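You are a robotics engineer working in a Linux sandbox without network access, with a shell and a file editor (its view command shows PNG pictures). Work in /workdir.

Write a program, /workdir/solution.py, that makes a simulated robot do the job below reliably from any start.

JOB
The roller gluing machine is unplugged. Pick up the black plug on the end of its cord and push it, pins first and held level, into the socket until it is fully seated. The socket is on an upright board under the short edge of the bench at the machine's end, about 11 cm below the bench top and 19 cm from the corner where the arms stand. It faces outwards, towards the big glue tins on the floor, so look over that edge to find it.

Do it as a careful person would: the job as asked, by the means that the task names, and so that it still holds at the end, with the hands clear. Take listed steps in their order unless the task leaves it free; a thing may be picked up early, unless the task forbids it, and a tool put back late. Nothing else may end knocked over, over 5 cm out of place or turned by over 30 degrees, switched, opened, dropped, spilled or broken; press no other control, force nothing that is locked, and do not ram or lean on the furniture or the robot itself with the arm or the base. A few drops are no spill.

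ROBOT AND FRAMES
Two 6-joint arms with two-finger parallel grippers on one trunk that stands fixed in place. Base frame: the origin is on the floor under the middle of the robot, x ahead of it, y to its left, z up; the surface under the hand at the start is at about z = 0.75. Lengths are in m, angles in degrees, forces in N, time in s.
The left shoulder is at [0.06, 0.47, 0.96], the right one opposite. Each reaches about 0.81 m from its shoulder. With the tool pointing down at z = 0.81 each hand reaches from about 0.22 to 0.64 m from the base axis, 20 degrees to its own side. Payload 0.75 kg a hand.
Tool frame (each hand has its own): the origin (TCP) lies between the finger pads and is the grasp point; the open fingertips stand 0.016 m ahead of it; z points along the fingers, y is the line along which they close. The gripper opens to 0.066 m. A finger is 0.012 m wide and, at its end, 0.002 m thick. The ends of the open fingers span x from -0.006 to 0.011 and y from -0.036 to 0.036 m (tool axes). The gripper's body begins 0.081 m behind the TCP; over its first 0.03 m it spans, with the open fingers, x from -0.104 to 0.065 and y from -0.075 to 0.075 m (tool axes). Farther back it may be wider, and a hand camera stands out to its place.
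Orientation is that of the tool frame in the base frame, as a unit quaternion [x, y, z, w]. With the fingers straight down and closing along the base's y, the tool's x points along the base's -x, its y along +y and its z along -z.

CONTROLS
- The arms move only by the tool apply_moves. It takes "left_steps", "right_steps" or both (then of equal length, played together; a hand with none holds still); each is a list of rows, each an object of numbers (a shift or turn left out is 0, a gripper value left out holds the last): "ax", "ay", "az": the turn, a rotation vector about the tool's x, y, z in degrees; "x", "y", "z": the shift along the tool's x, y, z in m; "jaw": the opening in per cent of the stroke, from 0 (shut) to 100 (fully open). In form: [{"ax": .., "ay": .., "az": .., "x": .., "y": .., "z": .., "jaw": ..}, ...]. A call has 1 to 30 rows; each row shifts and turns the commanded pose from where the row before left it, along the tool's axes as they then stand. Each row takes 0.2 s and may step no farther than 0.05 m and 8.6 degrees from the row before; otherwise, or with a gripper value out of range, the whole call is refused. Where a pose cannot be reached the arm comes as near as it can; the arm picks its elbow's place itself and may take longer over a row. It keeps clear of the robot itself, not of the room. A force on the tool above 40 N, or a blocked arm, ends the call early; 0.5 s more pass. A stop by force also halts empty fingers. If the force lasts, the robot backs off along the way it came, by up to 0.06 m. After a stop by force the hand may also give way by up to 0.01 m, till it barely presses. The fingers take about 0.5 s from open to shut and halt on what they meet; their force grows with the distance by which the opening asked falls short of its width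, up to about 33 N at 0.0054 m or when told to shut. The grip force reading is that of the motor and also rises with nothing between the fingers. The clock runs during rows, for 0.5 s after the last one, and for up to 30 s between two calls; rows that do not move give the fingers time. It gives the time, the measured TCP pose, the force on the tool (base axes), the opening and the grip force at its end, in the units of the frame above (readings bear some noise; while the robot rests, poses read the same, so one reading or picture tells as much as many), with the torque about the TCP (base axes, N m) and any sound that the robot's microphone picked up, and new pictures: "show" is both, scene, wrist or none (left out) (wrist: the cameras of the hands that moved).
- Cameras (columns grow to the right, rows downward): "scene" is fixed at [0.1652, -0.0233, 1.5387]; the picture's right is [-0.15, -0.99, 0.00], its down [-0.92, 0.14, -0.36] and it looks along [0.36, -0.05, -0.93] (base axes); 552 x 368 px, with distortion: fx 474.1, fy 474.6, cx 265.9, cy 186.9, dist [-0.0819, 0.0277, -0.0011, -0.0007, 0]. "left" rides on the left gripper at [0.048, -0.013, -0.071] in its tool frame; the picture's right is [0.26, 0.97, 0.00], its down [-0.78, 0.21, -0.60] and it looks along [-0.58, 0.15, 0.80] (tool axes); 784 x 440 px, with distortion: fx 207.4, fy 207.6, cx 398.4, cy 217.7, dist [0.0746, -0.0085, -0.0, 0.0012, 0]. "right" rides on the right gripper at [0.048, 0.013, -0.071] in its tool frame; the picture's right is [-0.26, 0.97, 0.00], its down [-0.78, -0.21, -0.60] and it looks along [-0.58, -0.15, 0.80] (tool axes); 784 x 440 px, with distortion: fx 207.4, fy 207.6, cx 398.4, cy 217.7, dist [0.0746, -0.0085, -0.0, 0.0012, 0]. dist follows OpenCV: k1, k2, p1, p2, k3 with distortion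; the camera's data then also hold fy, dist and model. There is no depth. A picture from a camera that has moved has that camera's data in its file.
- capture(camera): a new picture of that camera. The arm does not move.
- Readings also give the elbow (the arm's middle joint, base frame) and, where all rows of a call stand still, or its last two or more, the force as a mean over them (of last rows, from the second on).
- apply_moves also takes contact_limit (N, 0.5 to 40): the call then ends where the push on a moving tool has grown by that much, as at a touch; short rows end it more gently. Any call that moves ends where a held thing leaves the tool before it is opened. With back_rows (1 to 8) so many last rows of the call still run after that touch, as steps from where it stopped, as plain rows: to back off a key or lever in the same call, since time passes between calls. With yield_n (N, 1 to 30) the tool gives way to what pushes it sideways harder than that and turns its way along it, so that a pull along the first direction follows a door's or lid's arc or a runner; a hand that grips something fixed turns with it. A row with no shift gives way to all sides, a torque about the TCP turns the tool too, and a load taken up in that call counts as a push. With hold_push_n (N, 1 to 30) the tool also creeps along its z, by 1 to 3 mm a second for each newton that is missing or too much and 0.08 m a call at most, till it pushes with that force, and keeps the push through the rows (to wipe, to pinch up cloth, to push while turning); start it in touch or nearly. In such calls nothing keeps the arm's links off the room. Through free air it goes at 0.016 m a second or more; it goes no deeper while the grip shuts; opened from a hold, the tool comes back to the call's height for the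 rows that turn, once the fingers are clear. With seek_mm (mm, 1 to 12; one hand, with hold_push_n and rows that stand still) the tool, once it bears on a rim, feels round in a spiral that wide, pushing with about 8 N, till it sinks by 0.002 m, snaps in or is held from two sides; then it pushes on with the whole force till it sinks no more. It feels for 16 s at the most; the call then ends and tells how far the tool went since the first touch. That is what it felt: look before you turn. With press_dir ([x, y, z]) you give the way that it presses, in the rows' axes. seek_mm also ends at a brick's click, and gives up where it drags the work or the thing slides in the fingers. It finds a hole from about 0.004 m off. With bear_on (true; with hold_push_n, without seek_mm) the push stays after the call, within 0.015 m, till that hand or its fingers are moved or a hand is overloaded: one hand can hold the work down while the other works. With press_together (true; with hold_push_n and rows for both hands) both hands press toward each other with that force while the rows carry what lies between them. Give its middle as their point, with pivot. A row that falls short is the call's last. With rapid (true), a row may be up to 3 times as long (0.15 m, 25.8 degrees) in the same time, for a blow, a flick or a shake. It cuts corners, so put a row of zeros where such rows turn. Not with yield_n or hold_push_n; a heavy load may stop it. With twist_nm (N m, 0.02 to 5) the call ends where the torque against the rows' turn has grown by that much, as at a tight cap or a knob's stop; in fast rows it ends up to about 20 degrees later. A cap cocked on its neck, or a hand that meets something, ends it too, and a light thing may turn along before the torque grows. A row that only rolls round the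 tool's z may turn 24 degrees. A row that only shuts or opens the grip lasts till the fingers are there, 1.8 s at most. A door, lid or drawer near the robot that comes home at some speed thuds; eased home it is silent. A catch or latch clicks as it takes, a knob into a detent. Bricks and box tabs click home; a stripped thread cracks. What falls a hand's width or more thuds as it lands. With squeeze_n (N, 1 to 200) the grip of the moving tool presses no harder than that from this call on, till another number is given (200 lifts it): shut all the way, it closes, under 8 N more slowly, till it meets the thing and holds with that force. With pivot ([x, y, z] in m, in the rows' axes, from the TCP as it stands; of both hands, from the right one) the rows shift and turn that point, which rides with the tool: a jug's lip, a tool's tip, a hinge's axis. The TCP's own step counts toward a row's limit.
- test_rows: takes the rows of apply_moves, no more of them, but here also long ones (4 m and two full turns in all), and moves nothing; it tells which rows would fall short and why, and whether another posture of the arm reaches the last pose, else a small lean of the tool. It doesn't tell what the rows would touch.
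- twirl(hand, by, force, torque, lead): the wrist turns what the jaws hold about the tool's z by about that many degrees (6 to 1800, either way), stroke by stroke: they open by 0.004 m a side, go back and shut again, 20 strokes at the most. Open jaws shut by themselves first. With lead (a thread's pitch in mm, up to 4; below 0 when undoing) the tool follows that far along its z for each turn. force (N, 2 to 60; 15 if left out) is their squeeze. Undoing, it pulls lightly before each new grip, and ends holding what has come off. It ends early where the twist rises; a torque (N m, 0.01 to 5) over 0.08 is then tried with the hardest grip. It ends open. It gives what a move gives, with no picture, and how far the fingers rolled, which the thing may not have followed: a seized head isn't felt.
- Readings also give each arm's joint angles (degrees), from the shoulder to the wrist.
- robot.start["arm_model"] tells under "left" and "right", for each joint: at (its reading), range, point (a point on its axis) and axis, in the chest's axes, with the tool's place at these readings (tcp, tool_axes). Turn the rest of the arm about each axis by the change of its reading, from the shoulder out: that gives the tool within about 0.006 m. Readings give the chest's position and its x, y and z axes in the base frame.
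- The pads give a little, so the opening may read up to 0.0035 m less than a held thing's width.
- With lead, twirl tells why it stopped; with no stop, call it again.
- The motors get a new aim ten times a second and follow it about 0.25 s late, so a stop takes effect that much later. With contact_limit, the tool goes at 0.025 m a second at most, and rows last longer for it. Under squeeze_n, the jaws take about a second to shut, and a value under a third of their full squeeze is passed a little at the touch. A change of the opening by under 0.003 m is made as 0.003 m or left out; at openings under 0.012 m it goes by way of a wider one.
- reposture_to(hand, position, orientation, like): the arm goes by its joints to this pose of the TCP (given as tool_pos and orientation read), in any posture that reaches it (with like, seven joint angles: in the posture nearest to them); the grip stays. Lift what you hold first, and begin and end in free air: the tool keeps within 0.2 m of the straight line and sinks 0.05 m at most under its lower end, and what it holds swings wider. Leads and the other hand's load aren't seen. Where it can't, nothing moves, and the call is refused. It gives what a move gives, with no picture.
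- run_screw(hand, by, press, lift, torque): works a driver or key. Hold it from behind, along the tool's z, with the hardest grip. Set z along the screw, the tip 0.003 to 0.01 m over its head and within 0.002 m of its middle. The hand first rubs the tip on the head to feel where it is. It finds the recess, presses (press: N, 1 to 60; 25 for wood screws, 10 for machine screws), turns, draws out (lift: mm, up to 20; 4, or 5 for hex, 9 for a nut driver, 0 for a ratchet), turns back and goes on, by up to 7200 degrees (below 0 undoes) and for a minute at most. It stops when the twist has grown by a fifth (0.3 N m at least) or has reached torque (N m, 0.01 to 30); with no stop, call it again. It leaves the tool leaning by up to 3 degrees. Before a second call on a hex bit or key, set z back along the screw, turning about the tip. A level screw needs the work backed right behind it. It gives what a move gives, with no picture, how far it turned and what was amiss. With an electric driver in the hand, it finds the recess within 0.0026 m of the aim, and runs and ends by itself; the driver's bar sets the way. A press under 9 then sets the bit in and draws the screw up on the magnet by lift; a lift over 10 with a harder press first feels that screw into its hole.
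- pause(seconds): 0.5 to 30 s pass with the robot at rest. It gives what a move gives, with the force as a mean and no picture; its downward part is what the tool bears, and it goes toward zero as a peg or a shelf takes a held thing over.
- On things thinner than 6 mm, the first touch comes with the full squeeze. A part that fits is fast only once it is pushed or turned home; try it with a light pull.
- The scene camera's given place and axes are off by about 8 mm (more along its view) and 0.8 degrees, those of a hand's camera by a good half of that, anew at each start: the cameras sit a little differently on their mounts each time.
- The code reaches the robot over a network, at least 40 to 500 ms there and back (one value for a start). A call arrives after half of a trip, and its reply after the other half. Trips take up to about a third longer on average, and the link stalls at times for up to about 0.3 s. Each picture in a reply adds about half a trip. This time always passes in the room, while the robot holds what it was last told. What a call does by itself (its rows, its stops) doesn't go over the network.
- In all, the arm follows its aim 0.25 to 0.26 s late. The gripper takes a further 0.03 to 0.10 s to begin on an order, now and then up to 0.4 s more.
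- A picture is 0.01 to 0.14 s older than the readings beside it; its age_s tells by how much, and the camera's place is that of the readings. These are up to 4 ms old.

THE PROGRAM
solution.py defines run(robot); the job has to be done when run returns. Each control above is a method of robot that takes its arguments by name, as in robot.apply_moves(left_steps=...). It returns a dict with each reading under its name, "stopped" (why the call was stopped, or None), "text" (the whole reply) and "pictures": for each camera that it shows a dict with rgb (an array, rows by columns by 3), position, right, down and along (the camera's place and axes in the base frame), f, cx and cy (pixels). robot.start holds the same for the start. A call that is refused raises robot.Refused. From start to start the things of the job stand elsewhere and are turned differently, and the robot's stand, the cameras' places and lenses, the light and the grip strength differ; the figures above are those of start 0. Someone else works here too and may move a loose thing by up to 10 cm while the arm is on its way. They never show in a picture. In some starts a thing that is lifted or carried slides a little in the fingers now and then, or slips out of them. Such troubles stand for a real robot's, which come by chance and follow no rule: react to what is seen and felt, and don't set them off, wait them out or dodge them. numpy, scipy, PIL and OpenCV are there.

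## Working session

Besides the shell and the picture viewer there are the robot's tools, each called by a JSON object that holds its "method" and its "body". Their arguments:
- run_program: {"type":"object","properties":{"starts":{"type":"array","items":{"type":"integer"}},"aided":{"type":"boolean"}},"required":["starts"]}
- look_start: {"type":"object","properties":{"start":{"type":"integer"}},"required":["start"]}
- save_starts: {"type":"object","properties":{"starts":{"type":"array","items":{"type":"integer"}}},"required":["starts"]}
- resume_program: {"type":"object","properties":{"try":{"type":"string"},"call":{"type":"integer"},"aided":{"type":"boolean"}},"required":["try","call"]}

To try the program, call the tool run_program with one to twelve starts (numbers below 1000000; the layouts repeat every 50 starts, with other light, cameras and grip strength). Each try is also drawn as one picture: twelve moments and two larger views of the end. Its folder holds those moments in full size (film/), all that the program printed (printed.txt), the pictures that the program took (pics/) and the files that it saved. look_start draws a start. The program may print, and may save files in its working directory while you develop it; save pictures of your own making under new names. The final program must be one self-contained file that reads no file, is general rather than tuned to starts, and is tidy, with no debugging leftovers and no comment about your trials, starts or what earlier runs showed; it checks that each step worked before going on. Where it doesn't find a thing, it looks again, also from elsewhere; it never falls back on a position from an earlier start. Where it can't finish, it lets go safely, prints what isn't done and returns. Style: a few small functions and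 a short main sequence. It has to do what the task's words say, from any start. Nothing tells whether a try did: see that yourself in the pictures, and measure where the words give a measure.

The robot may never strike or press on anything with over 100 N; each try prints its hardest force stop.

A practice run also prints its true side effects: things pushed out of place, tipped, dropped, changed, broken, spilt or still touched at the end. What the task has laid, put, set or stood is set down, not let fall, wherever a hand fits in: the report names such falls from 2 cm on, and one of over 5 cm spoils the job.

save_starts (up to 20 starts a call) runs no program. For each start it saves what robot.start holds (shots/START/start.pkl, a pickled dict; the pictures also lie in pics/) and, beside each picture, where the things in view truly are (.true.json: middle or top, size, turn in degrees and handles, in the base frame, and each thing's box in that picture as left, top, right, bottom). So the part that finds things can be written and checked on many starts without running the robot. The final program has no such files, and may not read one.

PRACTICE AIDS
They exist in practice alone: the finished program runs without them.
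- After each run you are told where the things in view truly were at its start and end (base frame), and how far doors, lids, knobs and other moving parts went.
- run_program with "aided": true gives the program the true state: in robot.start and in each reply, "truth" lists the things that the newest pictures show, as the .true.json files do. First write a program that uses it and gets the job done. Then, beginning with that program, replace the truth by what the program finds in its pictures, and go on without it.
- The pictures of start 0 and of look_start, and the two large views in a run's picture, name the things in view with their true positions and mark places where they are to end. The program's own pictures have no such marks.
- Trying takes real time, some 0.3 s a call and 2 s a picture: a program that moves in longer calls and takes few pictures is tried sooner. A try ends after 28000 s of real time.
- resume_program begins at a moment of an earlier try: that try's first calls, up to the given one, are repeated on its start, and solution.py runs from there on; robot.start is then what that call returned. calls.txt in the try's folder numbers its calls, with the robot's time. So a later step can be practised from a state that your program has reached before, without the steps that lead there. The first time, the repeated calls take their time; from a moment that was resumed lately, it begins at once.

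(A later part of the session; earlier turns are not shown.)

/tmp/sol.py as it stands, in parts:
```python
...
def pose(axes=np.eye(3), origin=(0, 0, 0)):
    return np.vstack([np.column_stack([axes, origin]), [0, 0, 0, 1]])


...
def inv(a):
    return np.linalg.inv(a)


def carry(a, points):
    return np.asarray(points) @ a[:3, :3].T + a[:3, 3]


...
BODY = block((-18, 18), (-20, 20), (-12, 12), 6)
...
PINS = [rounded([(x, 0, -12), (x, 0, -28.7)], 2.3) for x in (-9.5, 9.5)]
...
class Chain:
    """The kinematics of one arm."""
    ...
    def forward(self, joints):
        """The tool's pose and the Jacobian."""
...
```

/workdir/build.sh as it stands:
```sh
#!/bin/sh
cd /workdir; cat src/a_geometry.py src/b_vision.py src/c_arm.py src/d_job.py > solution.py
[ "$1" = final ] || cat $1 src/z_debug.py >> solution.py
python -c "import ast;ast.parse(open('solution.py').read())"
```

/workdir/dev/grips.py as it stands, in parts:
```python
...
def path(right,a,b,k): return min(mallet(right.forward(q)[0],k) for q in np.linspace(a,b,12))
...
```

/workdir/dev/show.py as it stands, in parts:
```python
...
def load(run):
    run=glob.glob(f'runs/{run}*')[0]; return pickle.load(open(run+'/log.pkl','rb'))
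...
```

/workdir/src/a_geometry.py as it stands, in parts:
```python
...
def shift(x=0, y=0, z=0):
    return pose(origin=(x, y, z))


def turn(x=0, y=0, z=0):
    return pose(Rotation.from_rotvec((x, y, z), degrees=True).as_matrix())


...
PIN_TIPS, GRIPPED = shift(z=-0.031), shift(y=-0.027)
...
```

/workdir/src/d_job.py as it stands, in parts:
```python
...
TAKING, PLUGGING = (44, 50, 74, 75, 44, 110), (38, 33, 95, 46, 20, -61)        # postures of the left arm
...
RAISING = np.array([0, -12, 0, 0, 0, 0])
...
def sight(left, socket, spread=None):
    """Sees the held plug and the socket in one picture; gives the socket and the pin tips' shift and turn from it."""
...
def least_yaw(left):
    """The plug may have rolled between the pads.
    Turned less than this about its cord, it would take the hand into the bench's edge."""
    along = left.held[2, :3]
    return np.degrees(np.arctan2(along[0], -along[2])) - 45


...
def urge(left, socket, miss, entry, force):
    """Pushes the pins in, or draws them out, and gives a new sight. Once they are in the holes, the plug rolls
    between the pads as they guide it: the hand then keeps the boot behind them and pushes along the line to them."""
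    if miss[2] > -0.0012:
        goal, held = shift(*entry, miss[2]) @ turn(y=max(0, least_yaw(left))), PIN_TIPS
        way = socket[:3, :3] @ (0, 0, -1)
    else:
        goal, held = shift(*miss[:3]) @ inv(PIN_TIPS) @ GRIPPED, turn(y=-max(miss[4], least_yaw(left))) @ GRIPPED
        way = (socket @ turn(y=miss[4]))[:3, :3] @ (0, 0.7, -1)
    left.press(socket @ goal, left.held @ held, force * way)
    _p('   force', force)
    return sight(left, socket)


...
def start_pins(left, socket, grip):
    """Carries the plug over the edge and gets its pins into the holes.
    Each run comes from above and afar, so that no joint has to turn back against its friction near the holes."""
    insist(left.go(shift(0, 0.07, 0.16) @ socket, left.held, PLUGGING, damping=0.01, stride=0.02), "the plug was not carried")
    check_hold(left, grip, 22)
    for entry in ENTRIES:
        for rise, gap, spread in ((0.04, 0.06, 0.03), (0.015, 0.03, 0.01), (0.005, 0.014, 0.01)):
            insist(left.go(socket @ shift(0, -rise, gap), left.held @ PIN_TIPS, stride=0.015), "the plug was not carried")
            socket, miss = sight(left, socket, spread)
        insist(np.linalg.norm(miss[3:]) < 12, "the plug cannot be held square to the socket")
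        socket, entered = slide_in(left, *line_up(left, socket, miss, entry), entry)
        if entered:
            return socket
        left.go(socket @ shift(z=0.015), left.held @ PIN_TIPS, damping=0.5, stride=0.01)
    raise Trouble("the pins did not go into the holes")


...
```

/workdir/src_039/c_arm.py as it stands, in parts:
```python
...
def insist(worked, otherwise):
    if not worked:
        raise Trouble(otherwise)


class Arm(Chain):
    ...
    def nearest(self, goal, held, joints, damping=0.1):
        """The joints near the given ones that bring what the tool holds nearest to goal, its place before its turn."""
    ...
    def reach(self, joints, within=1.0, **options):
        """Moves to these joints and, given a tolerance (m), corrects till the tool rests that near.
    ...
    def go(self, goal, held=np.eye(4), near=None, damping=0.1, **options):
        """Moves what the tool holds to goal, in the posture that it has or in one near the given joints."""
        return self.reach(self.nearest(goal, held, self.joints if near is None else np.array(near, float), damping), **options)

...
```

View /workdir/runs/041_start220/film.png

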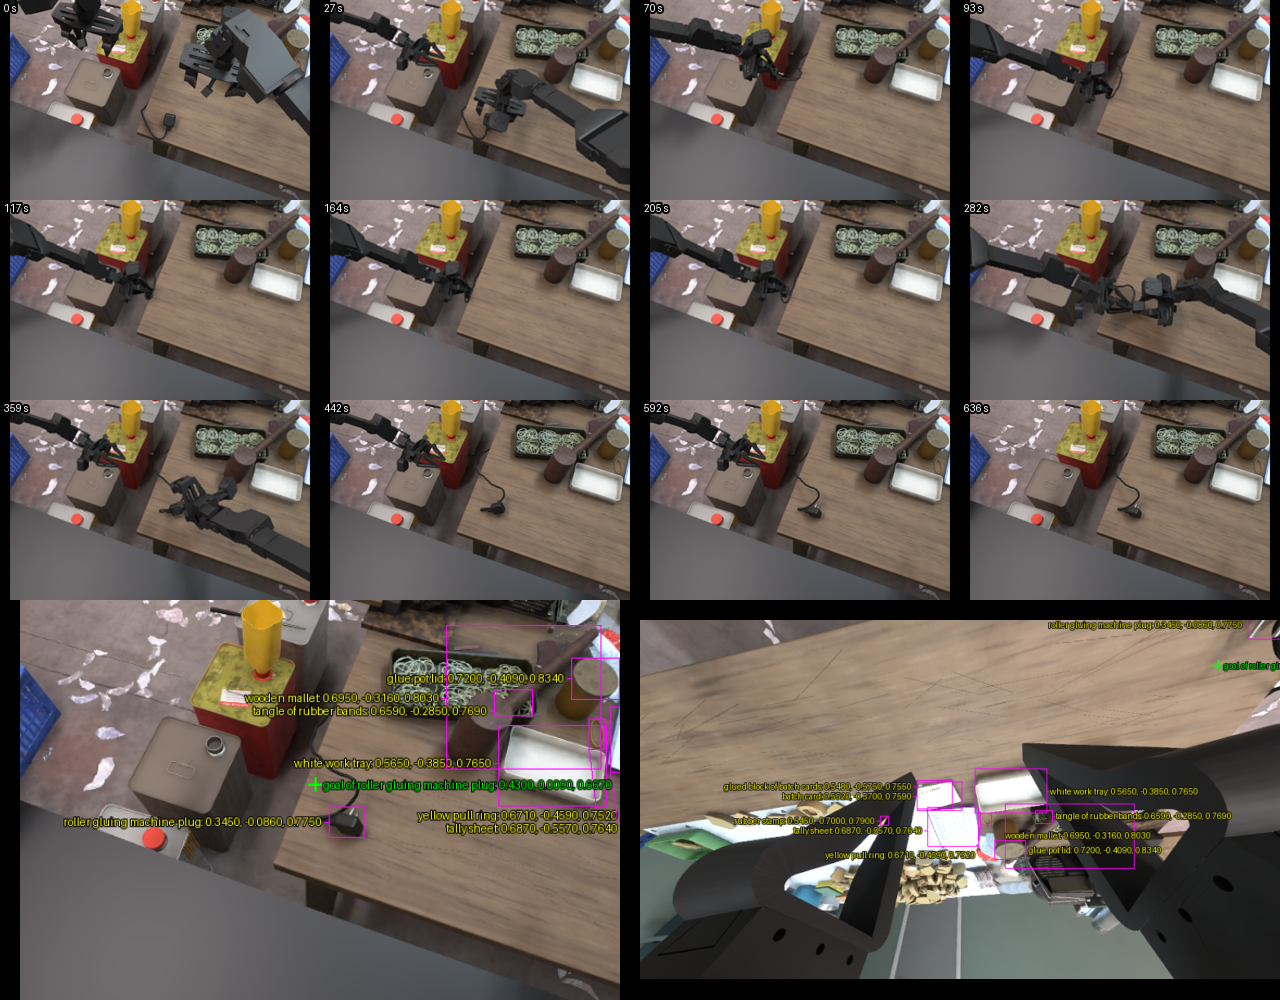

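```bash
cd /workdir && cat > dev/pressq.py <<'E'
import sys,pickle,re,numpy as np
sys.path.insert(0,'/tmp'); import sol
np.set_printoptions(precision=2,suppress=True,linewidth=220)
for n in sys.argv[1:]:
    L=open(f'runs/{n}/debug.txt').read().split('\n'); print('==',n)
    prev=None; tips=None; out=None;cnt=0
    for l in L:
        m=re.match(r'  c\d+ (\S+) left p\[(.*?)\] q\[(.*?)\] lag\[(.*?)\] w\S+ F\[(.*?)\]',l)
        if m:
            cur=[np.array(m[i].split(),float) for i in (2,3,4,5)]
            if 'urge' in m[1] and tips[2]>-3: out=f'   dp{cur[0]-prev[0]} dq{cur[1]-prev[1]} lag{cur[2]} dF{cur[3]-F0}'
            elif 'urge' not in m[1]: F0=cur[3]; land=cur
            prev=cur
        if l.startswith('   force 3') : print('land',tips[:3],'q',land[1],'lag',land[2])
        m=re.match(r'   tips \[(.*)\]',l)
        if m:
            tips=np.array(m[1].split(),float)
            if out: print(re.sub(r' +',' ',out+' -> '+str(tips))); out=None
        if 'TROUBLE the pins' in l: break
E
./build.sh final && cp solution.py /tmp/sol.py && ./build.sh && python dev/pressq.py 041_start220 041_start215 041_start219 040_start211 041_start214 041_start222 041_start223
```

```text
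== 041_start220
land [-2.1  0.1  0.7] q [  44.4   55.    96.9  128.5   20.2 -151.2] lag [ 0.   0.7 -0.5  0.4  0.5 -0.3]
 dp[ 1.1 -2.6 1.5] dq[ 0. 0.1 -0.6 -0.9 0. 0.9] lag[ 0.4 0.6 -0.4 1.1 0.2 -0.9] dF[ 0. 3.5 -0.5] -> [-0.7 -1. -1.4 0.9 -0. 0.6]
 dp[-0.3 -1. -1.6] dq[ 0.1 0.3 -0.3 -0.1 0.2 0. ] lag[ 0.5 0.8 -0.2 0.2 1.2 -0.4] dF[0.9 3.4 2.9] -> [-0.8 1.1 -2.1 1.8 -0.5 0.7]
 dp[ 1.4 -0.6 -0.8] dq[-0.5 0.6 -0.3 -0.8 1.4 0.4] lag[ 1. 1. -0.1 0.6 0.9 -0.8] dF[1.3 7.3 7.4] -> [ 0.2 1.5 -2.7 1.7 -0.5 1.2]
land [ 0.4  0.2 -2.2] q [  42.2   57.6   96.9  130.3   30.3 -157.5] lag [ 0.2  0.4 -0.2  0.4 -0.1 -0.2]
 dp[-0.6 -0.3 -1. ] dq[ 0.1 0.1 0. 0.2 -0.4 -0.1] lag[ 0.4 0.7 -0.3 -0.2 0.2 -0.1] dF[1.5 0.9 1.1] -> [-0.2 1.6 -2.1 0.2 0. 0.3]
 dp[ 0.2 -0.1 -0.1] dq[ 0. 0. -0.2 -0.6 -0.2 0.6] lag[ 0.7 1. -0.2 0.6 0.4 -0.9] dF[0.6 3.5 5.4] -> [-0.1 1.6 -2.2 0.3 0. 0.5]
 dp[ 0.2 -0.1 0. ] dq[ 0. 0. -0.1 -0.2 0.1 0.2] lag[ 1. 1.1 -0.3 0.2 0.2 -0.6] dF[-0.7 8.2 8.2] -> [-0.3 1.5 -2.1 0.3 0.3 0.5]
land [-0.7  1.4 -1.6] q [  42.    57.7   97.1  130.    30.6 -157.1] lag [ 0.1  0.6 -0.2  0.7  0.1 -0.6]
 dp[ 0.1 -1. -0.8] dq[ 0.2 0.2 -0.2 0.6 0. -0.4] lag[ 0.4 0.7 -0.1 -0.2 0.4 -0.3] dF[3.3 0.1 1.2] -> [-0.5 1.9 -1.9 0.3 0.3 0.5]
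 dp[ 0.4 -0.1 -0.1] dq[-0.1 0.1 0. 0. 0.1 0. ] lag[ 0.8 0.9 -0.1 0.3 0.4 -0.6] dF[-0.3 4.8 6.2] -> [-0.5 1.9 -2. 0.2 0.6 0.7]
 dp[ 0.1 0. -0.3] dq[-0.1 0.1 -0.1 -0.4 0.3 0.2] lag[ 1.1 1. -0.1 0.4 0.1 -0.7] dF[-1.2 8.7 9.6] -> [-0.5 2. -2. 0.2 0.6 0.8]
land [-0.4 -0.2 -1.1] q [  42.2   57.4   97.2  130.3   30.1 -157.6] lag [ 0.1  0.7 -0.3  0.8  0.3 -0.8]
 dp[-0.3 -0.8 -0.1] dq[ 0.1 0. -0.1 -0.3 0. 0.5] lag[ 0.4 0.5 -0.4 0.5 0.6 -0.6] dF[0.6 0.7 0.6] -> [-1.1 0.1 -1.8 0.5 0.2 0.6]
 dp[-0.4 0.2 -1. ] dq[-0.1 0.2 -0.1 -0.3 0.1 0.2] lag[ 0.6 1. -0.3 0.3 0.5 -0.6] dF[2. 1.4 3.2] -> [-1.4 1.2 -1.6 0.6 0.2 0.6]
 dp[ 0.2 0. -0.4] dq[ 0. 0.1 -0.1 0.1 0.3 -0.2] lag[ 0.8 1.2 -0.3 -0. 0.7 -0.3] dF[4. 1.2 3.6] -> [-1.1 1.4 -1.7 0.4 0.2 0.5]
land [-1.6  1.8 -1. ] q [  42.    58.    97.5  131.1   31.7 -158.2] lag [ 0.1  0.4 -0.4  0.   0.2 -0. ]
 dp[ 0.8 -1.2 0.6] dq[ 0. 0. -0.3 0. -0.1 0.1] lag[ 0.5 0.1 -0.2 0.5 0.2 -0.6] dF[ 0.1 3.2 -3. ] -> [-1. 1. -2.2 0.1 0.1 0.6]
 dp[ 0.1 -0.6 0. ] dq[ 0.1 0.1 0. 0.3 0. -0.4] lag[ 0.7 0.7 -0.2 -0.3 0.1 -0.1] dF[0.7 4.1 1.8] -> [-0.3 0.9 -2.7 0.3 0. 0.4]
 dp[ 0.4 -0.2 -0.2] dq[ 0.1 0. -0.1 0.5 -0.1 -0.3] lag[ 0.9 0.9 -0.3 -0.5 0.3 -0. ] dF[0.3 8.5 4.9] -> [-0.1 1.2 -2.7 0.3 0.1 0.6]
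== 041_start215
land [-0.7 -1.  -1.2] q [  41.3   59.    81.5   81.3   17.  -106. ] lag [ 0.1  0.7 -0.7  0.2 -0.1 -0.2]
 dp[-0.7 -0.1 -1.8] dq[ 0.1 0.2 -0.1 0. -0.1 0. ] lag[ 0.5 0.8 -0.6 -0.3 0.1 0.5] dF[2.1 0.5 1.5] -> [-1.4 0.9 -1.3 -0.5 -0.3 -0.8]
 dp[ 1.2 -0.4 -0.7] dq[ 0. 0.2 -0.5 -1.7 -0.2 1.8] lag[ 0.9 1. -0.2 1.5 0.3 -1.4] dF[-0.2 4.1 4.4] -> [-0.2 1.8 -1.4 -0.4 -0.7 -0.8]
 dp[ 1.5 -0.8 0. ] dq[ 0. 0.2 -0.4 -0.3 -0.1 0.5] lag[ 1.2 1.2 -0.3 0.2 0.4 -0.1] dF[-0.2 7.1 7.6] -> [ 0.1 2. -1.9 0. 1. -0.4]
land [-0.1 -0.6 -0.2] q [  41.2   59.1   81.    78.5   17.2 -103.1] lag [ 0.2  0.5 -0.1  2.4 -0.3 -2.2]
 dp[-1.2 -1.4 0.1] dq[ 0.2 -0.1 0. 0.2 -0.2 -0.5] lag[ 0.4 0.4 -0.5 -0.2 0.2 0.6] dF[ 4.2 -1.6 -1.7] -> [-1.3 -0.6 -1.4 0.1 0.2 -0.5]
 dp[-3.1 0.4 -4.8] dq[ 0.2 0.5 0.1 0.4 0. -0.1] lag[ 0.6 0.5 -0.3 0.6 0.3 -0.6] dF[ 3.6 0.2 -0.3] -> [-4.8 4.6 -0.5 0.9 0.2 0.1]
 dp[ 0.9 -1.8 1.5] dq[ 0.1 0. -0.4 -1.2 0. 1.5] lag[ 0.8 -0.2 -0.5 1.7 0.6 -1.4] dF[ 2.3 2. -2.8] -> [-4.9 4.8 -0.5 4.1 0.5 1.4]
land [ 0.3  0.7 -1.7] q [  40.    60.2   81.8   95.2   21.3 -122.5] lag [ 0.1  0.5 -0.2  1.3  0.1 -1.1]
 dp[-0.4 -1.4 -0.3] dq[ 0.1 0.1 -0.4 -1. -0.1 1.3] lag[ 0.4 0.7 0. 1.1 0.2 -1.3] dF[2.6 0. 2. ] -> [-0.3 0.7 -3. 0.2 0.3 0.3]
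== 041_start219
land [ 0.3 -0.4  0.8] q [  37.8   59.6   81.1   92.1   25.  -115.4] lag [ 0.4  0.6 -0.4  0.9  0.3 -0.5]
 dp[-2.1 -2.1 -0.2] dq[ 0.3 0. 0. 0.1 -0.1 0.2] lag[ 0.6 0.4 -0.5 0.3 0.3 -0. ] dF[ 4.1 -1.8 -4. ] -> [-1.7 0.1 -1.4 0.4 0.2 -0. ]
 dp[-2.1 -0.3 -2.7] dq[ 0.1 0.3 0. 0.1 0.2 -0.7] lag[ 1. 0.7 -0.5 0.1 0.4 0.6] dF[ 7.5 -2.3 -2.1] -> [-4.3 3.7 -0.8 1.7 0.8 -0.1]
 dp[-0.2 -2.2 1.8] dq[ 0.1 0. -0.1 0.5 0.2 -0.2] lag[ 0.8 0.2 -1. 0.6 1.1 0.4] dF[ 2.4 2.1 -3.3] -> [-5. 4. -1.1 5.3 1.2 0.8]
land [-1.   0.3 -1. ] q [  37.2   60.5   83.1  107.    29.  -130.7] lag [ 0.3  0.7 -0.8 -0.4  0.1  0.5]
 dp[ 0.1 -0.7 0.3] dq[ 0. 0. -0.1 -0.2 0.1 -0.1] lag[ 0.7 0.4 -0.7 0.1 0.3 0.4] dF[-3.9 5.3 0.5] -> [-1.3 0.1 -1.6 0.1 0.3 -0.7]
 dp[-0.2 -0.1 -1.5] dq[ 0. 0.2 -0.2 0. 0. 0.1] lag[ 1.1 0.9 -0.5 -0.2 0.3 0.4] dF[-1.5 5.8 4.1] -> [-1.3 1.8 -1.7 0.2 0. -0.7]
 dp[ 0.4 -0.2 -0.2] dq[ 0. 0.1 -0.1 -0.2 -0.2 0.1] lag[ 1.3 1.2 -0.6 0.1 0.6 0.3] dF[-2.3 9.2 5.1] -> [-0.8 2. -1.9 0.3 0.1 -0.8]
land [ 1.   1.2 -1.6] q [  37.    60.7   81.    97.7   27.9 -122. ] lag [ 0.4  0.4 -0.3  0.4 -0.1 -0.1]
 dp[-0.9 -1.6 -0.6] dq[ 0.3 0.1 0. 0.7 -0.1 -0.4] lag[ 0.7 0.6 -0.5 -0.6 0.1 0.6] dF[0.4 1.3 1.6] -> [-0.1 2.1 -2.8 0. 0.2 -0.2]
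 dp[ 0.1 -1.6 0.3] dq[ 0.1 0. -0.3 0. -0.2 0. ] lag[ 1. 0.8 -0.2 0. 0.3 0.1] dF[0.3 2.6 3.7] -> [-0.1 1.7 -4.8 -0.3 0.4 -0.3]
== 040_start211
land [-1.  -0.3  0.4] q [  47.2   59.4   83.6  113.7   18.8 -130.2] lag [-0.2 -2.   0.4  0.1  0.1 -0.5]
 dp[-0.1 -1.9 0. ] dq[ 0.3 0.1 -0.2 0.7 -0.4 -0.6] lag[ 0.2 0.7 -0.6 -0.5 0.3 0.2] dF[-16.4 25.4 24.7] -> [-1. 0.5 -1.5 0.7 -0.3 0.7]
 dp[ 0.5 -0.1 -0.8] dq[ 0. 0.2 -0.2 -0.1 0. 0.1] lag[ 0.7 1.1 -0.4 0.3 0.3 -0.6] dF[-17.4 29. 31. ] -> [-0.4 1.2 -1.6 0.7 -0.3 0.6]
 dp[ 1.2 -0.5 -0.1] dq[-0.2 0.2 -0.5 -1.5 0.1 1.3] lag[ 1.1 1.2 -0.1 1.6 0.3 -1.7] dF[-18. 33.2 33.9] -> [-0.1 1.4 -1.9 1. 0.4 1.4]
land [-1.7  1.2 -0.7] q [  47.5   59.7   84.8  123.8   20.1 -140.7] lag [ 0.   0.8 -0.7  0.6  0.1 -0.7]
 dp[ 0.3 -1. 0.5] dq[ 0. 0. -0.4 -1.4 -0.1 1.5] lag[ 0.4 0.5 -0.4 1.5 0.4 -1.7] dF[ 1.4 0.9 -0.5] -> [-1.1 0.7 -1.4 0.7 -0.6 0.2]
 dp[ 0.8 0. -0.8] dq[-0.2 0.3 -0.3 -0.9 0.2 1. ] lag[ 0.7 1. -0.3 1. 0.3 -1.2] dF[1.7 1.9 5.2] -> [-0.4 1.4 -1.4 0.6 -0.8 0.5]
 dp[ 0.4 -0.1 -0.1] dq[-0.1 0. -0.1 -0.3 0.1 0.2] lag[ 0.9 1.2 -0.5 0.5 0.5 -0.5] dF[0.7 5.7 8.9] -> [-0.3 1.5 -1.5 0.7 -0.5 0.6]
land [-1.   1.3 -1.2] q [  46.4   60.5   84.6  123.2   23.4 -141.7] lag [ 0.   0.7 -0.6  0.1 -0.1 -0. ]
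 dp[ 0.1 -0.7 -0.4] dq[ 0.1 0.1 -0.2 -0.3 -0.2 0.6] lag[ 0.5 0.8 -0.3 0.6 0.2 -0.9] dF[ 3.3 -1.2 0.1] -> [-0.8 1.5 -1.6 -0. -0.1 0.2]
 dp[ 0.2 -0.1 0. ] dq[-0.1 0. -0.1 -0.2 0.1 0.2] lag[ 0.8 0.9 -0.5 0.2 -0. -0.3] dF[0.6 4. 3. ] -> [-0.7 1.5 -1.8 -0.1 0. 0.2]
 dp[ 0.3 -0.3 0.2] dq[-0.1 0.1 -0.2 -0.9 0.1 0.7] lag[ 1.2 1. -0.4 0.8 -0. -0.8] dF[2.2 4.1 4. ] -> [-0.6 1.5 -1.8 0.1 0.2 0.5]
land [-1.   0.7 -0.9] q [  47.    59.9   84.5  122.2   21.3 -139.7] lag [ 0.   0.7 -0.6  0.7 -0.1 -1. ]
 dp[ 0.4 -1.2 0.5] dq[ 0.1 0.1 -0.3 -0.5 -0.3 0.6] lag[ 0.3 0.4 -0.5 0.9 0.5 -1.1] dF[ 3.2 -0.6 -2.9] -> [-0.9 0.5 -1.6 0.4 -0.3 0.3]
 dp[ 0. -1.7 0. ] dq[ 0.1 0.2 -0.5 -1. 0.1 1.1] lag[ 0.6 0.9 -0. 1.8 0.2 -1.9] dF[2.3 1.4 0.3] -> [-0.4 0.4 -3.1 0.5 -0.5 0.3]
== 041_start214
land [-0.7 -0.7  0.2] q [  39.4   59.    82.5   91.    20.1 -114.4] lag [-0.   0.7 -0.6 -0.9 -0.1  0.2]
 dp[ 0.7 -2.1 -0.5] dq[ 0.1 0.3 -0.6 -0.1 -0.1 -0.2] lag[ 0.3 0.5 -0.5 -0.2 -0. 0.4] dF[-3.4 3.6 1.2] -> [-0. -0.4 -1.5 0.1 -0.2 -0.5]
 dp[-0.4 -2.2 -1.1] dq[ 0.2 0.3 -0.4 0.4 0.1 0.3] lag[ 0.5 0.8 -0.2 -0.3 -0.1 -0.1] dF[-0.4 2.1 2.3] -> [-0.1 0.8 -3.9 -0. -0.7 -0.3]
== 041_start222
land [-0.8  0.9 -1.5] q [  42.    59.1   81.    81.8   15.3 -104.5] lag [ 0.1  0.5 -0.3  0.5 -0.5 -0.7]
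 dp[-0.2 -0.9 0. ] dq[ 0.2 0.1 -0.3 -2.1 -0.3 2.4] lag[ 0.4 0.7 -0.1 1.9 -0.1 -2.1] dF[ 1.1 -0.2 0.8] -> [-0.3 1.3 -2.2 -0.2 -1. -0.5]
 dp[ 0.2 -0.2 0.1] dq[ 0.1 0. 0.1 0.5 -0.2 -0.3] lag[ 0.7 1. -0.6 -0.3 0.2 0.3] dF[3.3 2.3 4. ] -> [-0.3 1.3 -2.4 0.1 -1.1 -0.3]
 dp[-0.6 -2.3 -0.2] dq[ 0.2 0.2 -0.5 -1.4 0. 2. ] lag[ 0.8 1. -0.1 1.4 0.1 -1.9] dF[3.6 0.4 1.5] -> [ 0.1 1.2 -5. -0.3 -3.6 -0.2]
== 041_start223
land [-0.9  0.6  0.2] q [  41.1   57.7   83.6   86.6   13.2 -109. ] lag [ 0.2  0.6 -0.5 -1.2 -0.7  0.8]
 dp[-0.4 -2.9 1.3] dq[ 0.4 0. -0.5 -3. -0.5 2.6] lag[ 0.2 0.4 -0.6 0.6 0.1 -0.8] dF[ 1.2 0.1 -0.9] -> [-0.5 -0.2 -2. 1. -0.3 0.4]
 dp[ 0.1 -0.2 -0.8] dq[ 0. 0.1 -0.1 0.6 0. -0.3] lag[ 0.7 0.9 -0.5 -0.3 0. 0. ] dF[2.2 2. 2.9] -> [-0.1 0.5 -2.4 0.8 -1.3 0.4]
 dp[-1.7 -2.8 -0.9] dq[ 0.3 0.2 -0.2 0.5 0. -0.1] lag[ 0.7 1. -0.5 -0.3 0.1 -0.1] dF[2.5 2.3 4.6] -> [ 0.5 0.5 -5.9 -0.4 -4.7 -0.1]
```

```bash
cd /workdir && cat > dev/carry.py <<'E'
import sys,pickle,re,glob,numpy as np
sys.path.insert(0,'/tmp'); import sol
from sol import *
np.set_printoptions(precision=1,suppress=True,linewidth=220)
ch=Chain(pickle.load(open('shots/0/start.pkl','rb')),'left')
A=lambda s: np.array(s.split(),float)
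P=np.vstack([BODY]+PINS)
for n in sys.argv[1:]:
  for d in sorted(glob.glob(f'runs/{n}_start*')):
    L=open(d+'/debug.txt').read().split('\n'); q=None; pend=None
    for i,l in enumerate(L):
        m=re.match(r'c\d+ t\d+ #\d+ (\S+) (\w+) ([\d.]+) at \[(.*?)\] \[(.*?)\] d \[(.*?)\].*?s\) ?(.*)',l)
        if m and m[2]=='socket' and 'find_socket' in m[1]: sz=A(m[4])[2]
        if m and m[2]=='plug':
            plug=pose(Rotation.from_euler('ZXY',A(m[5]),degrees=True).as_matrix(),A(m[4])/1000); tr=m[7]
            if pend and 'start_pins' in m[1] and not ('start_pins' in L[i+1] and 'follow plug' in L[i+1]):
                print(pend,'swing',A(m[6])[3:]); pend=None
        m=re.match(r'  c\d+ (\S+) left p\[(.*?)\] q\[(.*?)\] lag\[(.*?)\] w(\S+)',l)
        if m:
            q1=A(m[3])
            if 'start_pins' in m[1] and 'hand_over' in who:
                held=inv(ch.forward(q)[0])@plug
                zs=[];
                for qq in np.linspace(q,q1,21):
                    pts=carry(ch.forward(qq)[0]@held,P); zs.append(pts[:,2].min()*1000-sz-110)
                pend=f'{d[5:]:14s} h0 {zs[0]:.0f} min {min(zs):.0f} at {np.argmin(zs)} end {zs[-1]:.0f} w {w}->{m[5]} {tr}'
            q=q1; who=m[1]; w=m[5]
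E
python dev/carry.py 036 037 038 039 040 041
```

```text
036_start109   h0 25 min 21 at 16 end 30 w 9.9->9.6 T[ 409. -157.  809.] y-152.0 t6 swing [0.9 0.5 1.7]
036_start13    h0 33 min 25 at 16 end 32 w 9.7->9.6 T[420. -38. 806.] y-164.0 t4 swing [ 0.5 -3.8  2.1]
036_start26    h0 33 min 24 at 17 end 30 w 9.9->9.4 T[409. -46. 805.] y-167.0 t6 swing [-0.7 -1.5  1.4]
036_start29    h0 42 min 23 at 17 end 28 w 10.0->9.5 T[ 452. -132.  814.] y-149.0 t1 swing [ 1.8 -8.3  2.6]
036_start3     h0 35 min 20 at 16 end 29 w 9.8->9.5 T[417. -89. 811.] y-166.0 t14 swing [ 0.7 -6.8  0.6]
036_start4     h0 36 min 18 at 16 end 25 w 9.8->9.5 T[415. -38. 804.] y-156.0 t6 swing [ 1.1 -3.5  0.9]
036_start8     h0 39 min 24 at 17 end 26 w 9.6->9.6 T[415. -96. 817.] y-173.0 t4 swing [ 2.2 -2.1  2.2]
036_start9     h0 26 min 26 at 0 end 31 w 9.9->9.7 T[ 411. -154.  811.] y-154.0 t3 swing [ 0.7 -0.6  1.5]
036_start9     h0 27 min 27 at 0 end 33 w 9.7->9.7 T[ 411. -156.  811.] y-157.0 t5 swing [ 0.4 -0.5  1.4]
037_start109   h0 28 min 16 at 15 end 29 w 9.9->9.6 T[ 409. -157.  810.] y-153.0 t5 swing [ 0.9 -0.5  1.5]
037_start129   h0 39 min 18 at 16 end 28 w 9.9->9.7 T[ 451. -140.  809.] y-150.0 t2 swing [ 3.5 -7.2  4.5]
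037_start29    h0 42 min 18 at 16 end 29 w 10.0->9.5 T[ 455. -134.  812.] y-149.0 t2 swing [-2.   9.  -0.9]
037_start59    h0 24 min 14 at 15 end 28 w 9.9->9.7 T[ 408. -156.  805.] y-154.0 t5 swing [-0.8 -1.3  0.1]
037_start79    h0 41 min 16 at 16 end 28 w 9.9->9.5 T[ 450. -131.  812.] y-150.0 t4 swing [-0.   8.3  0.4]
037_start9     h0 29 min 25 at 17 end 29 w 9.7->9.7 T[ 411. -154.  814.] y-154.0 t4 swing [-0.3 -0.2  0.7]
038_start159   h0 19 min 16 at 15 end 30 w 10.1->9.8 T[ 414. -160.  804.] y-154.0 t3 swing [0.6 0.5 1.6]
038_start17    h0 33 min 24 at 16 end 33 w 9.6->9.6 T[389. -89. 802.] y-160.0 t3 swing [ 0.  -2.   0.4]
038_start179   h0 41 min 22 at 16 end 29 w 9.8->9.7 T[ 452. -134.  812.] y-150.0 t2 swing [ 1.4 -2.8  2.2]
038_start229   h0 38 min 19 at 16 end 27 w 10.1->9.7 T[ 449. -133.  810.] y-150.0 t2 swing [ 0.6 -0.4  1.5]
038_start29    h0 40 min 10 at 15 end 26 w 10.0->9.7 T[ 455. -136.  811.] y-150.0 t8 swing [ 0.3 -0.3  1.1]
038_start3     h0 31 min 23 at 16 end 29 w 9.7->9.5 T[421. -88. 806.] y-161.0 t5 swing [ 1.9 -2.1  1.8]
038_start79    h0 40 min 18 at 16 end 30 w 9.7->9.6 T[ 450. -133.  811.] y-150.0 t4 swing [0.  1.4 1. ]
038_start9     h0 26 min 24 at 16 end 30 w 9.9->9.7 T[ 409. -154.  811.] y-154.0 t3 swing [-0.  -0.1  0.9]
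039_start109   h0 25 min 17 at 15 end 30 w 9.6->9.6 T[ 409. -154.  809.] y-153.0 t5 swing [ 0.6 -0.1  1.4]
039_start129   h0 41 min 23 at 17 end 29 w 9.9->9.7 T[ 452. -135.  811.] y-150.0 t1 swing [ 0.8 -6.7  2.9]
039_start29    h0 39 min 19 at 16 end 29 w 10.1->9.7 T[ 453. -134.  810.] y-149.0 t2 swing [ 0.2 -0.7  0.7]
039_start59    h0 25 min 20 at 16 end 28 w 9.9->9.7 T[ 413. -156.  806.] y-154.0 t3 swing [-3.  -3.  -0.5]
039_start79    h0 33 min -18 at 13 end 25 w 9.9->9.4 T[ 454. -137.  801.] y-154.0 t35 swing [29.6  9.6 32.9]
039_start9     h0 26 min 25 at 17 end 29 w 9.7->9.7 T[ 408. -151.  811.] y-154.0 t3 swing [-0.   0.1  1.2]
040_start200   h0 45 min 22 at 16 end 28 w 9.9->9.5 T[455. -86. 809.] y-160.0 t7 swing [-0.2 -0.2  1. ]
040_start201   h0 37 min 24 at 16 end 31 w 9.7->9.5 T[403. -93. 809.] y-162.0 t4 swing [  2.5 -11.1   3.4]
040_start202   h0 41 min 27 at 17 end 31 w 9.8->9.5 T[389. -41. 810.] y-165.0 t3 swing [ 1.4 -4.1  2.3]
040_start204   h0 40 min 18 at 16 end 25 w 9.6->9.6 T[416. -35. 810.] y-159.0 t11 swing [-1.1 -0.   1. ]
040_start206   h0 36 min 25 at 17 end 30 w 9.7->9.5 T[428. -89. 812.] y-168.0 t2 swing [-0.3  0.1  0.8]
040_start207   h0 31 min 27 at 17 end 30 w 9.6->9.6 T[354. -94. 812.] y-170.0 t4 swing [1.  0.3 1.1]
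040_start210   h0 28 min 19 at 15 end 29 w 9.6->9.6 T[ 390. -137.  800.] y-165.0 t9 swing [ 0.4 -5.2  1.5]
040_start211   h0 36 min 25 at 16 end 31 w 9.7->9.7 T[ 366. -147.  814.] y-164.0 t4 swing [ 0.5 -6.6  2.7]
040_start212   h0 26 min 21 at 16 end 31 w 9.9->9.6 T[349. -91. 794.] y-163.0 t4 swing [1.4 0.4 0.5]
040_start213   h0 31 min 22 at 16 end 29 w 9.7->9.5 T[424. -37. 804.] y-165.0 t5 swing [ 0.1 -0.2  0.8]
041_start214   h0 30 min 14 at 15 end 29 w 9.6->9.6  swing [-0.8 -0.7  0.7]
041_start215   h0 32 min 20 at 16 end 28 w 9.9->9.5  swing [0.  0.7 0.8]
041_start216   h0 28 min 28 at 16 end 33 w 9.9->9.5  swing [ 1.3 -6.8  1.9]
041_start218   h0 26 min 10 at 14 end 30 w 9.9->9.5  swing [-0.2 -0.4  0.6]
041_start219   h0 30 min 24 at 17 end 28 w 9.7->9.5  swing [0.7 0.8 1.6]
041_start220   h0 25 min 21 at 16 end 30 w 10.1->9.6  swing [1.3 0.4 1.4]
041_start220   h0 33 min 9 at 15 end 25 w 10.5->9.5  swing [ 6.3 27.8  5.5]
041_start220   h0 30 min -4 at 14 end 28 w 10.1->9.5  swing [ 1.1 22.1 16.4]
041_start220   h0 47 min 26 at 17 end 29 w 10.1->9.6  swing [-3.5 23.8 -3.9]
041_start221   h0 33 min 21 at 15 end 32 w 9.7->9.4  swing [-0.1 -0.4  0.9]
041_start222   h0 36 min 24 at 16 end 31 w 9.6->9.6  swing [ 0.8 -0.6  1.7]
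041_start223   h0 51 min 29 at 17 end 29 w 9.9->9.5  swing [-0.5 -0.5  0.5]
041_start224   h0 41 min 24 at 16 end 30 w 9.6->9.6  swing [ 1.3 -0.5  1.5]
```

```bash
cd /workdir && ls runs/041_start220 | head; ls runs/041_start220/pics | wc -l; grep -n "check_hold\|TROUBLE\|plug_on_bench\|hover>follow" runs/041_start220/debug.txt | sed 's/fetch_and_start>//' | cut -c1-170 | tail -52
```

```text
calls.txt
debug.txt
film
film.png
log.pkl
pics
printed.txt
solution.py
230
10:c6 t14 #6 find_plug>plug_on_bench plug 0.73 at [309.6 -95.  772.4] [-87.6  26.5   1.8] d [  8.9   5.7  -2.6  22.4 -18.8 -85.5] (1.6s) 
11:c6 t14 #7 find_plug>plug_on_bench plug 0.67 at [309.4 -95.3 773. ] [-82.    7.4  -0.2] d [20.2  2.5 -5.1  7.2 -0.1  0.9] (0.1s) 
16:c9 t23 #9 pick_up>hover>follow plug 0.84 at [305.7 -81.1 783.6] [-86.6  26.6  -0.4] d [-14.4   2.   11.1   0.1  -1.7   0.9] (0.2s) 
19:c11 t26 #11 pick_up>hover>follow plug 0.81 at [305.8 -81.9 783.3] [-86.1  26.3  -0.6] d [ 0.8 -0.1 -0.4 -0.3  0.   0.4] (0.1s) 
42:c32 t64 #17 hand_over>check_hold>follow plug 0.86 at [332.6 -87.8 784. ] [-153.7    8.4   -8.3] d [-3.7  0.9  1.7  4.2 -7.4  2.4] (0.1s) 
45:c34 t71 #18 start_pins>check_hold>follow plug 0.83 at [415.5  88.5 776. ] [ 10.5 -85.6  12. ] d [-2.2  1.4  2.7  1.3  0.4  1.4] (0.1s) 
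332:TROUBLE the pins did not go into the holes
350:c160 t239 #91 find_plug>plug_on_bench plug 0.73 at [371.  -71.3 778.9] [-120.1   30.5    0.1] d [   6.3    1.7    3.9   18.4  -31.8 -116.8] (0.2s) 
353:c162 t244 #93 find_plug>plug_on_bench plug 0.80 at [374.5 -88.1 771.3] [-123.9   25.6    2.3] d [  11.9    4.9   -3.7   17.1  -26.2 -120.9] (1.9s) 
354:c162 t244 #94 find_plug>plug_on_bench plug 0.81 at [374.6 -88.  771.2] [-124.5   26.3    3.7] d [ 12.7   5.9 -12.5  -4.1   1.5  -3.9] (0.2s) 
359:c165 t253 #96 pick_up>hover>follow plug 0.81 at [371.1 -77.  781.7] [-120.9   26.    -0.2] d [-8.  -3.4 13.  -0.4 -2.3  3.1] (0.2s) 
362:c167 t256 #98 pick_up>hover>follow plug 0.85 at [372.3 -77.5 782. ] [-121.7   25.9    0.7] d [-0.2  1.2 -0.3 -0.1  0.6 -0.7] (0.1s) 
393:c195 t296 #105 hand_over>check_hold>follow plug 0.82 at [331.2 -93.6 791.2] [-155.1    0.2    2.2] d [-3.9  0.4 -2.3 -1.4 -0.6  2.8] (0.1s) 
396:c197 t304 #106 start_pins>check_hold>follow plug 0.38 at [408.2  79.9 759.5] [  5.1 -80.8  10.1] d [-2.  13.3 -3.3  6.4  3.8  1.5] (0.1s) 
397:c197 t304 #107 start_pins>check_hold>follow plug 0.70 at [401.4  89.1 772.7] [ 18.  -79.4  47.1] d [-8.9  0.5  6.3  6.3 27.8  5.5] (0.8s) 
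399:TROUBLE the plug sits askew in the left hand
415:c210 t334 #112 find_plug>plug_on_bench plug 0.66 at [348.6 -84.7 777.5] [-141.2   -5.9   -0.6] d [   4.1   -0.3    2.5   -3.3    7.  -141. ] (0.2s) 
418:c212 t340 #114 find_plug>plug_on_bench plug 0.69 at [ 352.2 -102.2  771.1] [-145.3   19.2   33.9] d [   7.6    0.3   -3.9   48.4   -9.9 -132.8] (2.1s) 
419:c212 t340 #115 find_plug>plug_on_bench plug 0.62 at [ 351.8 -102.1  772.3] [-135.4    6.6   -6.1] d [ 8.4 16.  -3.7 12.8 -5.5  5. ] (0.2s) 
424:c215 t349 #117 pick_up>hover>follow plug 0.39 at [347.3 -85.1 774.1] [-145.6   22.3   39. ] d [ -9.4 -14.9   3.8   2.7   4.9   1.6] (0.3s) 
425:c215 t349 #118 pick_up>hover>follow plug 0.77 at [349.4 -86.5 783.6] [-160.1   31.2   49.4] d [-14.8  -9.6  10.1  17.9   9.   -2.1] (2.3s) 
431:c219 t362 #120 pick_up>hover>follow plug 0.71 at [350.7 -76.4 786. ] [-158.7   28.1   51.3] d [-8.2 -6.5  0.8 -2.9  2.5 -1.6] (0.2s) 
434:c221 t364 #122 pick_up>hover>follow plug 0.62 at [362.2 -74.7 786.8] [-171.9   27.5   70.2] d [-6.6  2.6 -9.2  9.9 12.7 -6.3] (0.1s) 
435:c221 t364 #123 pick_up>hover>follow plug 0.66 at [361.7 -74.8 787. ] [-172.7   26.9   75.6] d [-6.5  2.7 -8.7 10.6 17.8 -6.6] (0.8s) 
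459:c241 t404 #131 hand_over>check_hold>follow plug 0.80 at [328.9 -85.8 786.7] [-165.9   23.4    7.6] d [-0.4  0.  -0.8 -0.1 -1.9 -0.4] (0.1s) 
462:c243 t411 #132 start_pins>check_hold>follow plug 0.46 at [409.6  81.7 769. ] [ 87.3 -81.1  91.4] d [-6.4  7.1 -2.2 -2.9  4.2  9.6] (0.1s) 
463:c243 t411 #133 start_pins>check_hold>follow plug 0.73 at [404.3  89.9 774.5] [ 64.4 -73.4  86.4] d [-11.7   2.    6.2   1.1  22.1  16.4] (0.7s) 
465:TROUBLE the plug sits askew in the left hand
481:c256 t440 #138 find_plug>plug_on_bench plug 0.60 at [353.4 -88.3 776.7] [-141.7   -7.3   -0.8] d [   3.1    0.     1.7   -4.2    8.7 -141.4] (0.2s) 
484:c258 t446 #140 find_plug>plug_on_bench plug 0.62 at [ 355.9 -104.9  770.1] [-157.6   29.4   44.1] d [   7.6    1.4   -4.9   62.2  -24.7 -133.1] (1.7s) 
485:c258 t446 #141 find_plug>plug_on_bench plug 0.56 at [ 358.7 -103.8  766.9] [-135.9    2.1   -0.7] d [ 5.4 16.5 -7.9  9.5 -0.2  5.7] (0.1s) 
490:c261 t454 #143 pick_up>hover>follow plug 0.61 at [ 362.3 -105.2  778. ] [-162.5   31.8   52.4] d [-8.   6.3 -0.1  4.8  5.7 -1.1] (0.2s) 
491:c261 t454 #144 pick_up>hover>follow plug 0.64 at [ 361.5 -105.1  778.6] [-163.7   32.1   62.4] d [-8.   6.2  0.9  5.9 15.1 -1. ] (2.9s) 
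494:c263 t460 #146 pick_up>hover>follow plug 0.65 at [ 365.9 -105.2  780.5] [-166.    32.5   58.4] d [-3.4  2.2 -1.7  2.8  4.1 -1.1] (0.1s) 
527:c290 t504 #156 hand_over>check_hold>follow plug 0.81 at [347.9 -83.7 806.3] [-158.8   -3.9   10.5] d [-0.8  0.7 -3.  -0.9 -0.4  1.7] (0.2s) 
530:c292 t511 #157 start_pins>check_hold>follow plug 0.51 at [419.1  77.7 770.6] [  0.2 -84.3  13.6] d [ 5.3  6.5 -6.1  2.7 13.2  1.1] (0.1s) 
531:c292 t511 #158 start_pins>check_hold>follow plug 0.70 at [415.2  82.6 776.7] [-108.9  -86.   -84.7] d [ 1.5  0.5 -0.9 -3.5 23.8 -3.9] (0.6s) 
533:TROUBLE the plug sits askew in the left hand
549:c305 t540 #163 find_plug>plug_on_bench plug 0.49 at [336.  -84.4 775.1] [-133.6  -51.   -10.7] d [   1.1   -4.5    0.1  -35.8   52.5 -118. ] (0.1s) 
552:c307 t546 #165 find_plug>plug_on_bench plug 0.52 at [342.8 -96.7 763.5] [-128.2  -50.2    5.2] d [   7.9    7.3  -11.5  -21.7   58.4 -120.4] (2.5s) 
555:c309 t551 #167 find_plug>plug_on_bench plug 0.47 at [ 344.1 -107.1  761.8] [-37.7   3.9  -1.6] d [ 11.2   6.8 -13.2   3.2  -2.9 -37.7] (0.8s) 
558:c311 t555 #169 find_plug>plug_on_bench plug 0.63 at [ 533.8 -193.1  791.3] [39.  18.5 30.6] d [-29.1  12.9  16.3   7.1  35.4  42.6] (0.9s) 
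563:c314 t563 #171 pick_up>hover>follow plug 0.25 at [ 528.9 -190.9  816.7] [43.  17.9 26.7] d [-13.7  12.5  18.2  -2.4  -2.6   3.1] (0.2s) 
564:c314 t563 #172 pick_up>hover>follow plug 0.31 at [ 529.1 -193.4  812.9] [55.8 25.   0.3] d [-13.3   9.4  14.9   2.1 -23.8  16.9] (2.0s) 
565:TROUBLE the plug is not where it should be
581:c327 t591 #177 find_plug>plug_on_bench plug 0.47 at [339.9 -73.6 775.7] [-20.1  26.2  -0.2] d [  3.1   7.2   0.7  25.9  -4.8 -19.8] (0.1s) 
584:c329 t596 #179 find_plug>plug_on_bench plug 0.55 at [343.6 -95.6 762. ] [-129.6  -48.9    4.2] d [   8.9    9.2  -13.   -21.4   57.  -121.7] (1.8s) 
587:c331 t601 #181 find_plug>plug_on_bench plug 0.49 at [ 331.4 -110.8  768.4] [-175.     1.9   -1.2] d [  -1.4    4.1   -6.6   -1.8   -3.  -175. ] (0.8s) 
590:c333 t605 #183 find_plug>plug_on_bench plug 0.63 at [ 535.9 -193.9  791.4] [37.2 17.8 31.1] d [-28.9  15.   16.4   6.8  35.6  40.9] (0.8s) 
595:c336 t613 #185 pick_up>hover>follow plug 0.25 at [ 528.6 -189.7  816. ] [42.1 17.  28.1] d [-13.6  14.8  16.3  -3.   -1.6   3.7] (0.2s) 
596:c336 t613 #186 pick_up>hover>follow plug 0.31 at [ 523.3 -191.1  823. ] [-0.2 12.8 46. ] d [-21.1  19.   18.9  18.7   4.5 -31.2] (1.9s) 
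597:TROUBLE the plug is not where it should be
```

```bash
cd /workdir && python - <<'E'
p='src/d_job.py'; s=open(p).read()
def rep(a,b):
    global s
    assert s.count(a)==1,(a,s.count(a)); s=s.replace(a,b)
rep('''    """Pushes the pins in, or draws them out, and gives a new sight. Once they are in the holes, the plug rolls
    between the pads as they guide it: the hand then keeps the boot behind them and pushes along the line to them."""
    if miss[2] > -0.0012:
        goal, held = shift(*entry, miss[2]) @ turn(y=max(0, least_yaw(left))), PIN_TIPS
        way = socket[:3, :3] @ (0, 0, -1)
    else:
        goal, held = shift(*miss[:3]) @ inv(PIN_TIPS) @ GRIPPED, turn(y=-max(miss[4], least_yaw(left))) @ GRIPPED
        way = (socket @ turn(y=miss[4]))[:3, :3] @ (0, 0.7, -1)
''','''    """Pushes the pins in, or draws them out, and gives a new sight. Once the holes' mouths guide them, the plug rolls
    between the pads, and the hand keeps the boot behind them. Past the mouths it pushes along the line down to them."""
    past_mouths = miss[2] < -0.003
    tips = shift(*miss[:2] if past_mouths else entry, miss[2])
    if miss[2] > -0.0012:
        goal, held = tips @ turn(y=max(0, least_yaw(left))), PIN_TIPS
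        way = socket[:3, :3] @ (0, 0, -1)
    else:
        goal, held = tips @ inv(PIN_TIPS) @ GRIPPED, turn(y=-max(miss[4], least_yaw(left))) @ GRIPPED
        way = (socket @ turn(y=miss[4]))[:3, :3] @ (0, 0.7 * past_mouths, -1)
''')
rep('''    insist(left.go(shift(0, 0.07, 0.16) @ socket, left.held, PLUGGING, damping=0.01, stride=0.02), "the plug was not carried")
''','''    past_edge = left.nearest(shift(0, 0.07, 0.16) @ socket, left.held, np.array(PLUGGING, float), 0.01)
    for joints in (left.joints, past_edge):
        insist(left.reach(joints + RAISING / 2, stride=0.02), "the plug was not carried")
''')
open(p,'w').write(s)
E
./build.sh; sed -i "s/if 'start_pins' in m\[1\] and 'hand_over' in who:/if 'start_pins' in m[1] and 'hand_over' in who2:/; s/q=q1; who=m\[1\]/q=q1; who2=who; who=m[1]/; s/q=None; pend=None/q=None; pend=None; who=who2=''/" dev/carry.py
```

```text
(no output)
```

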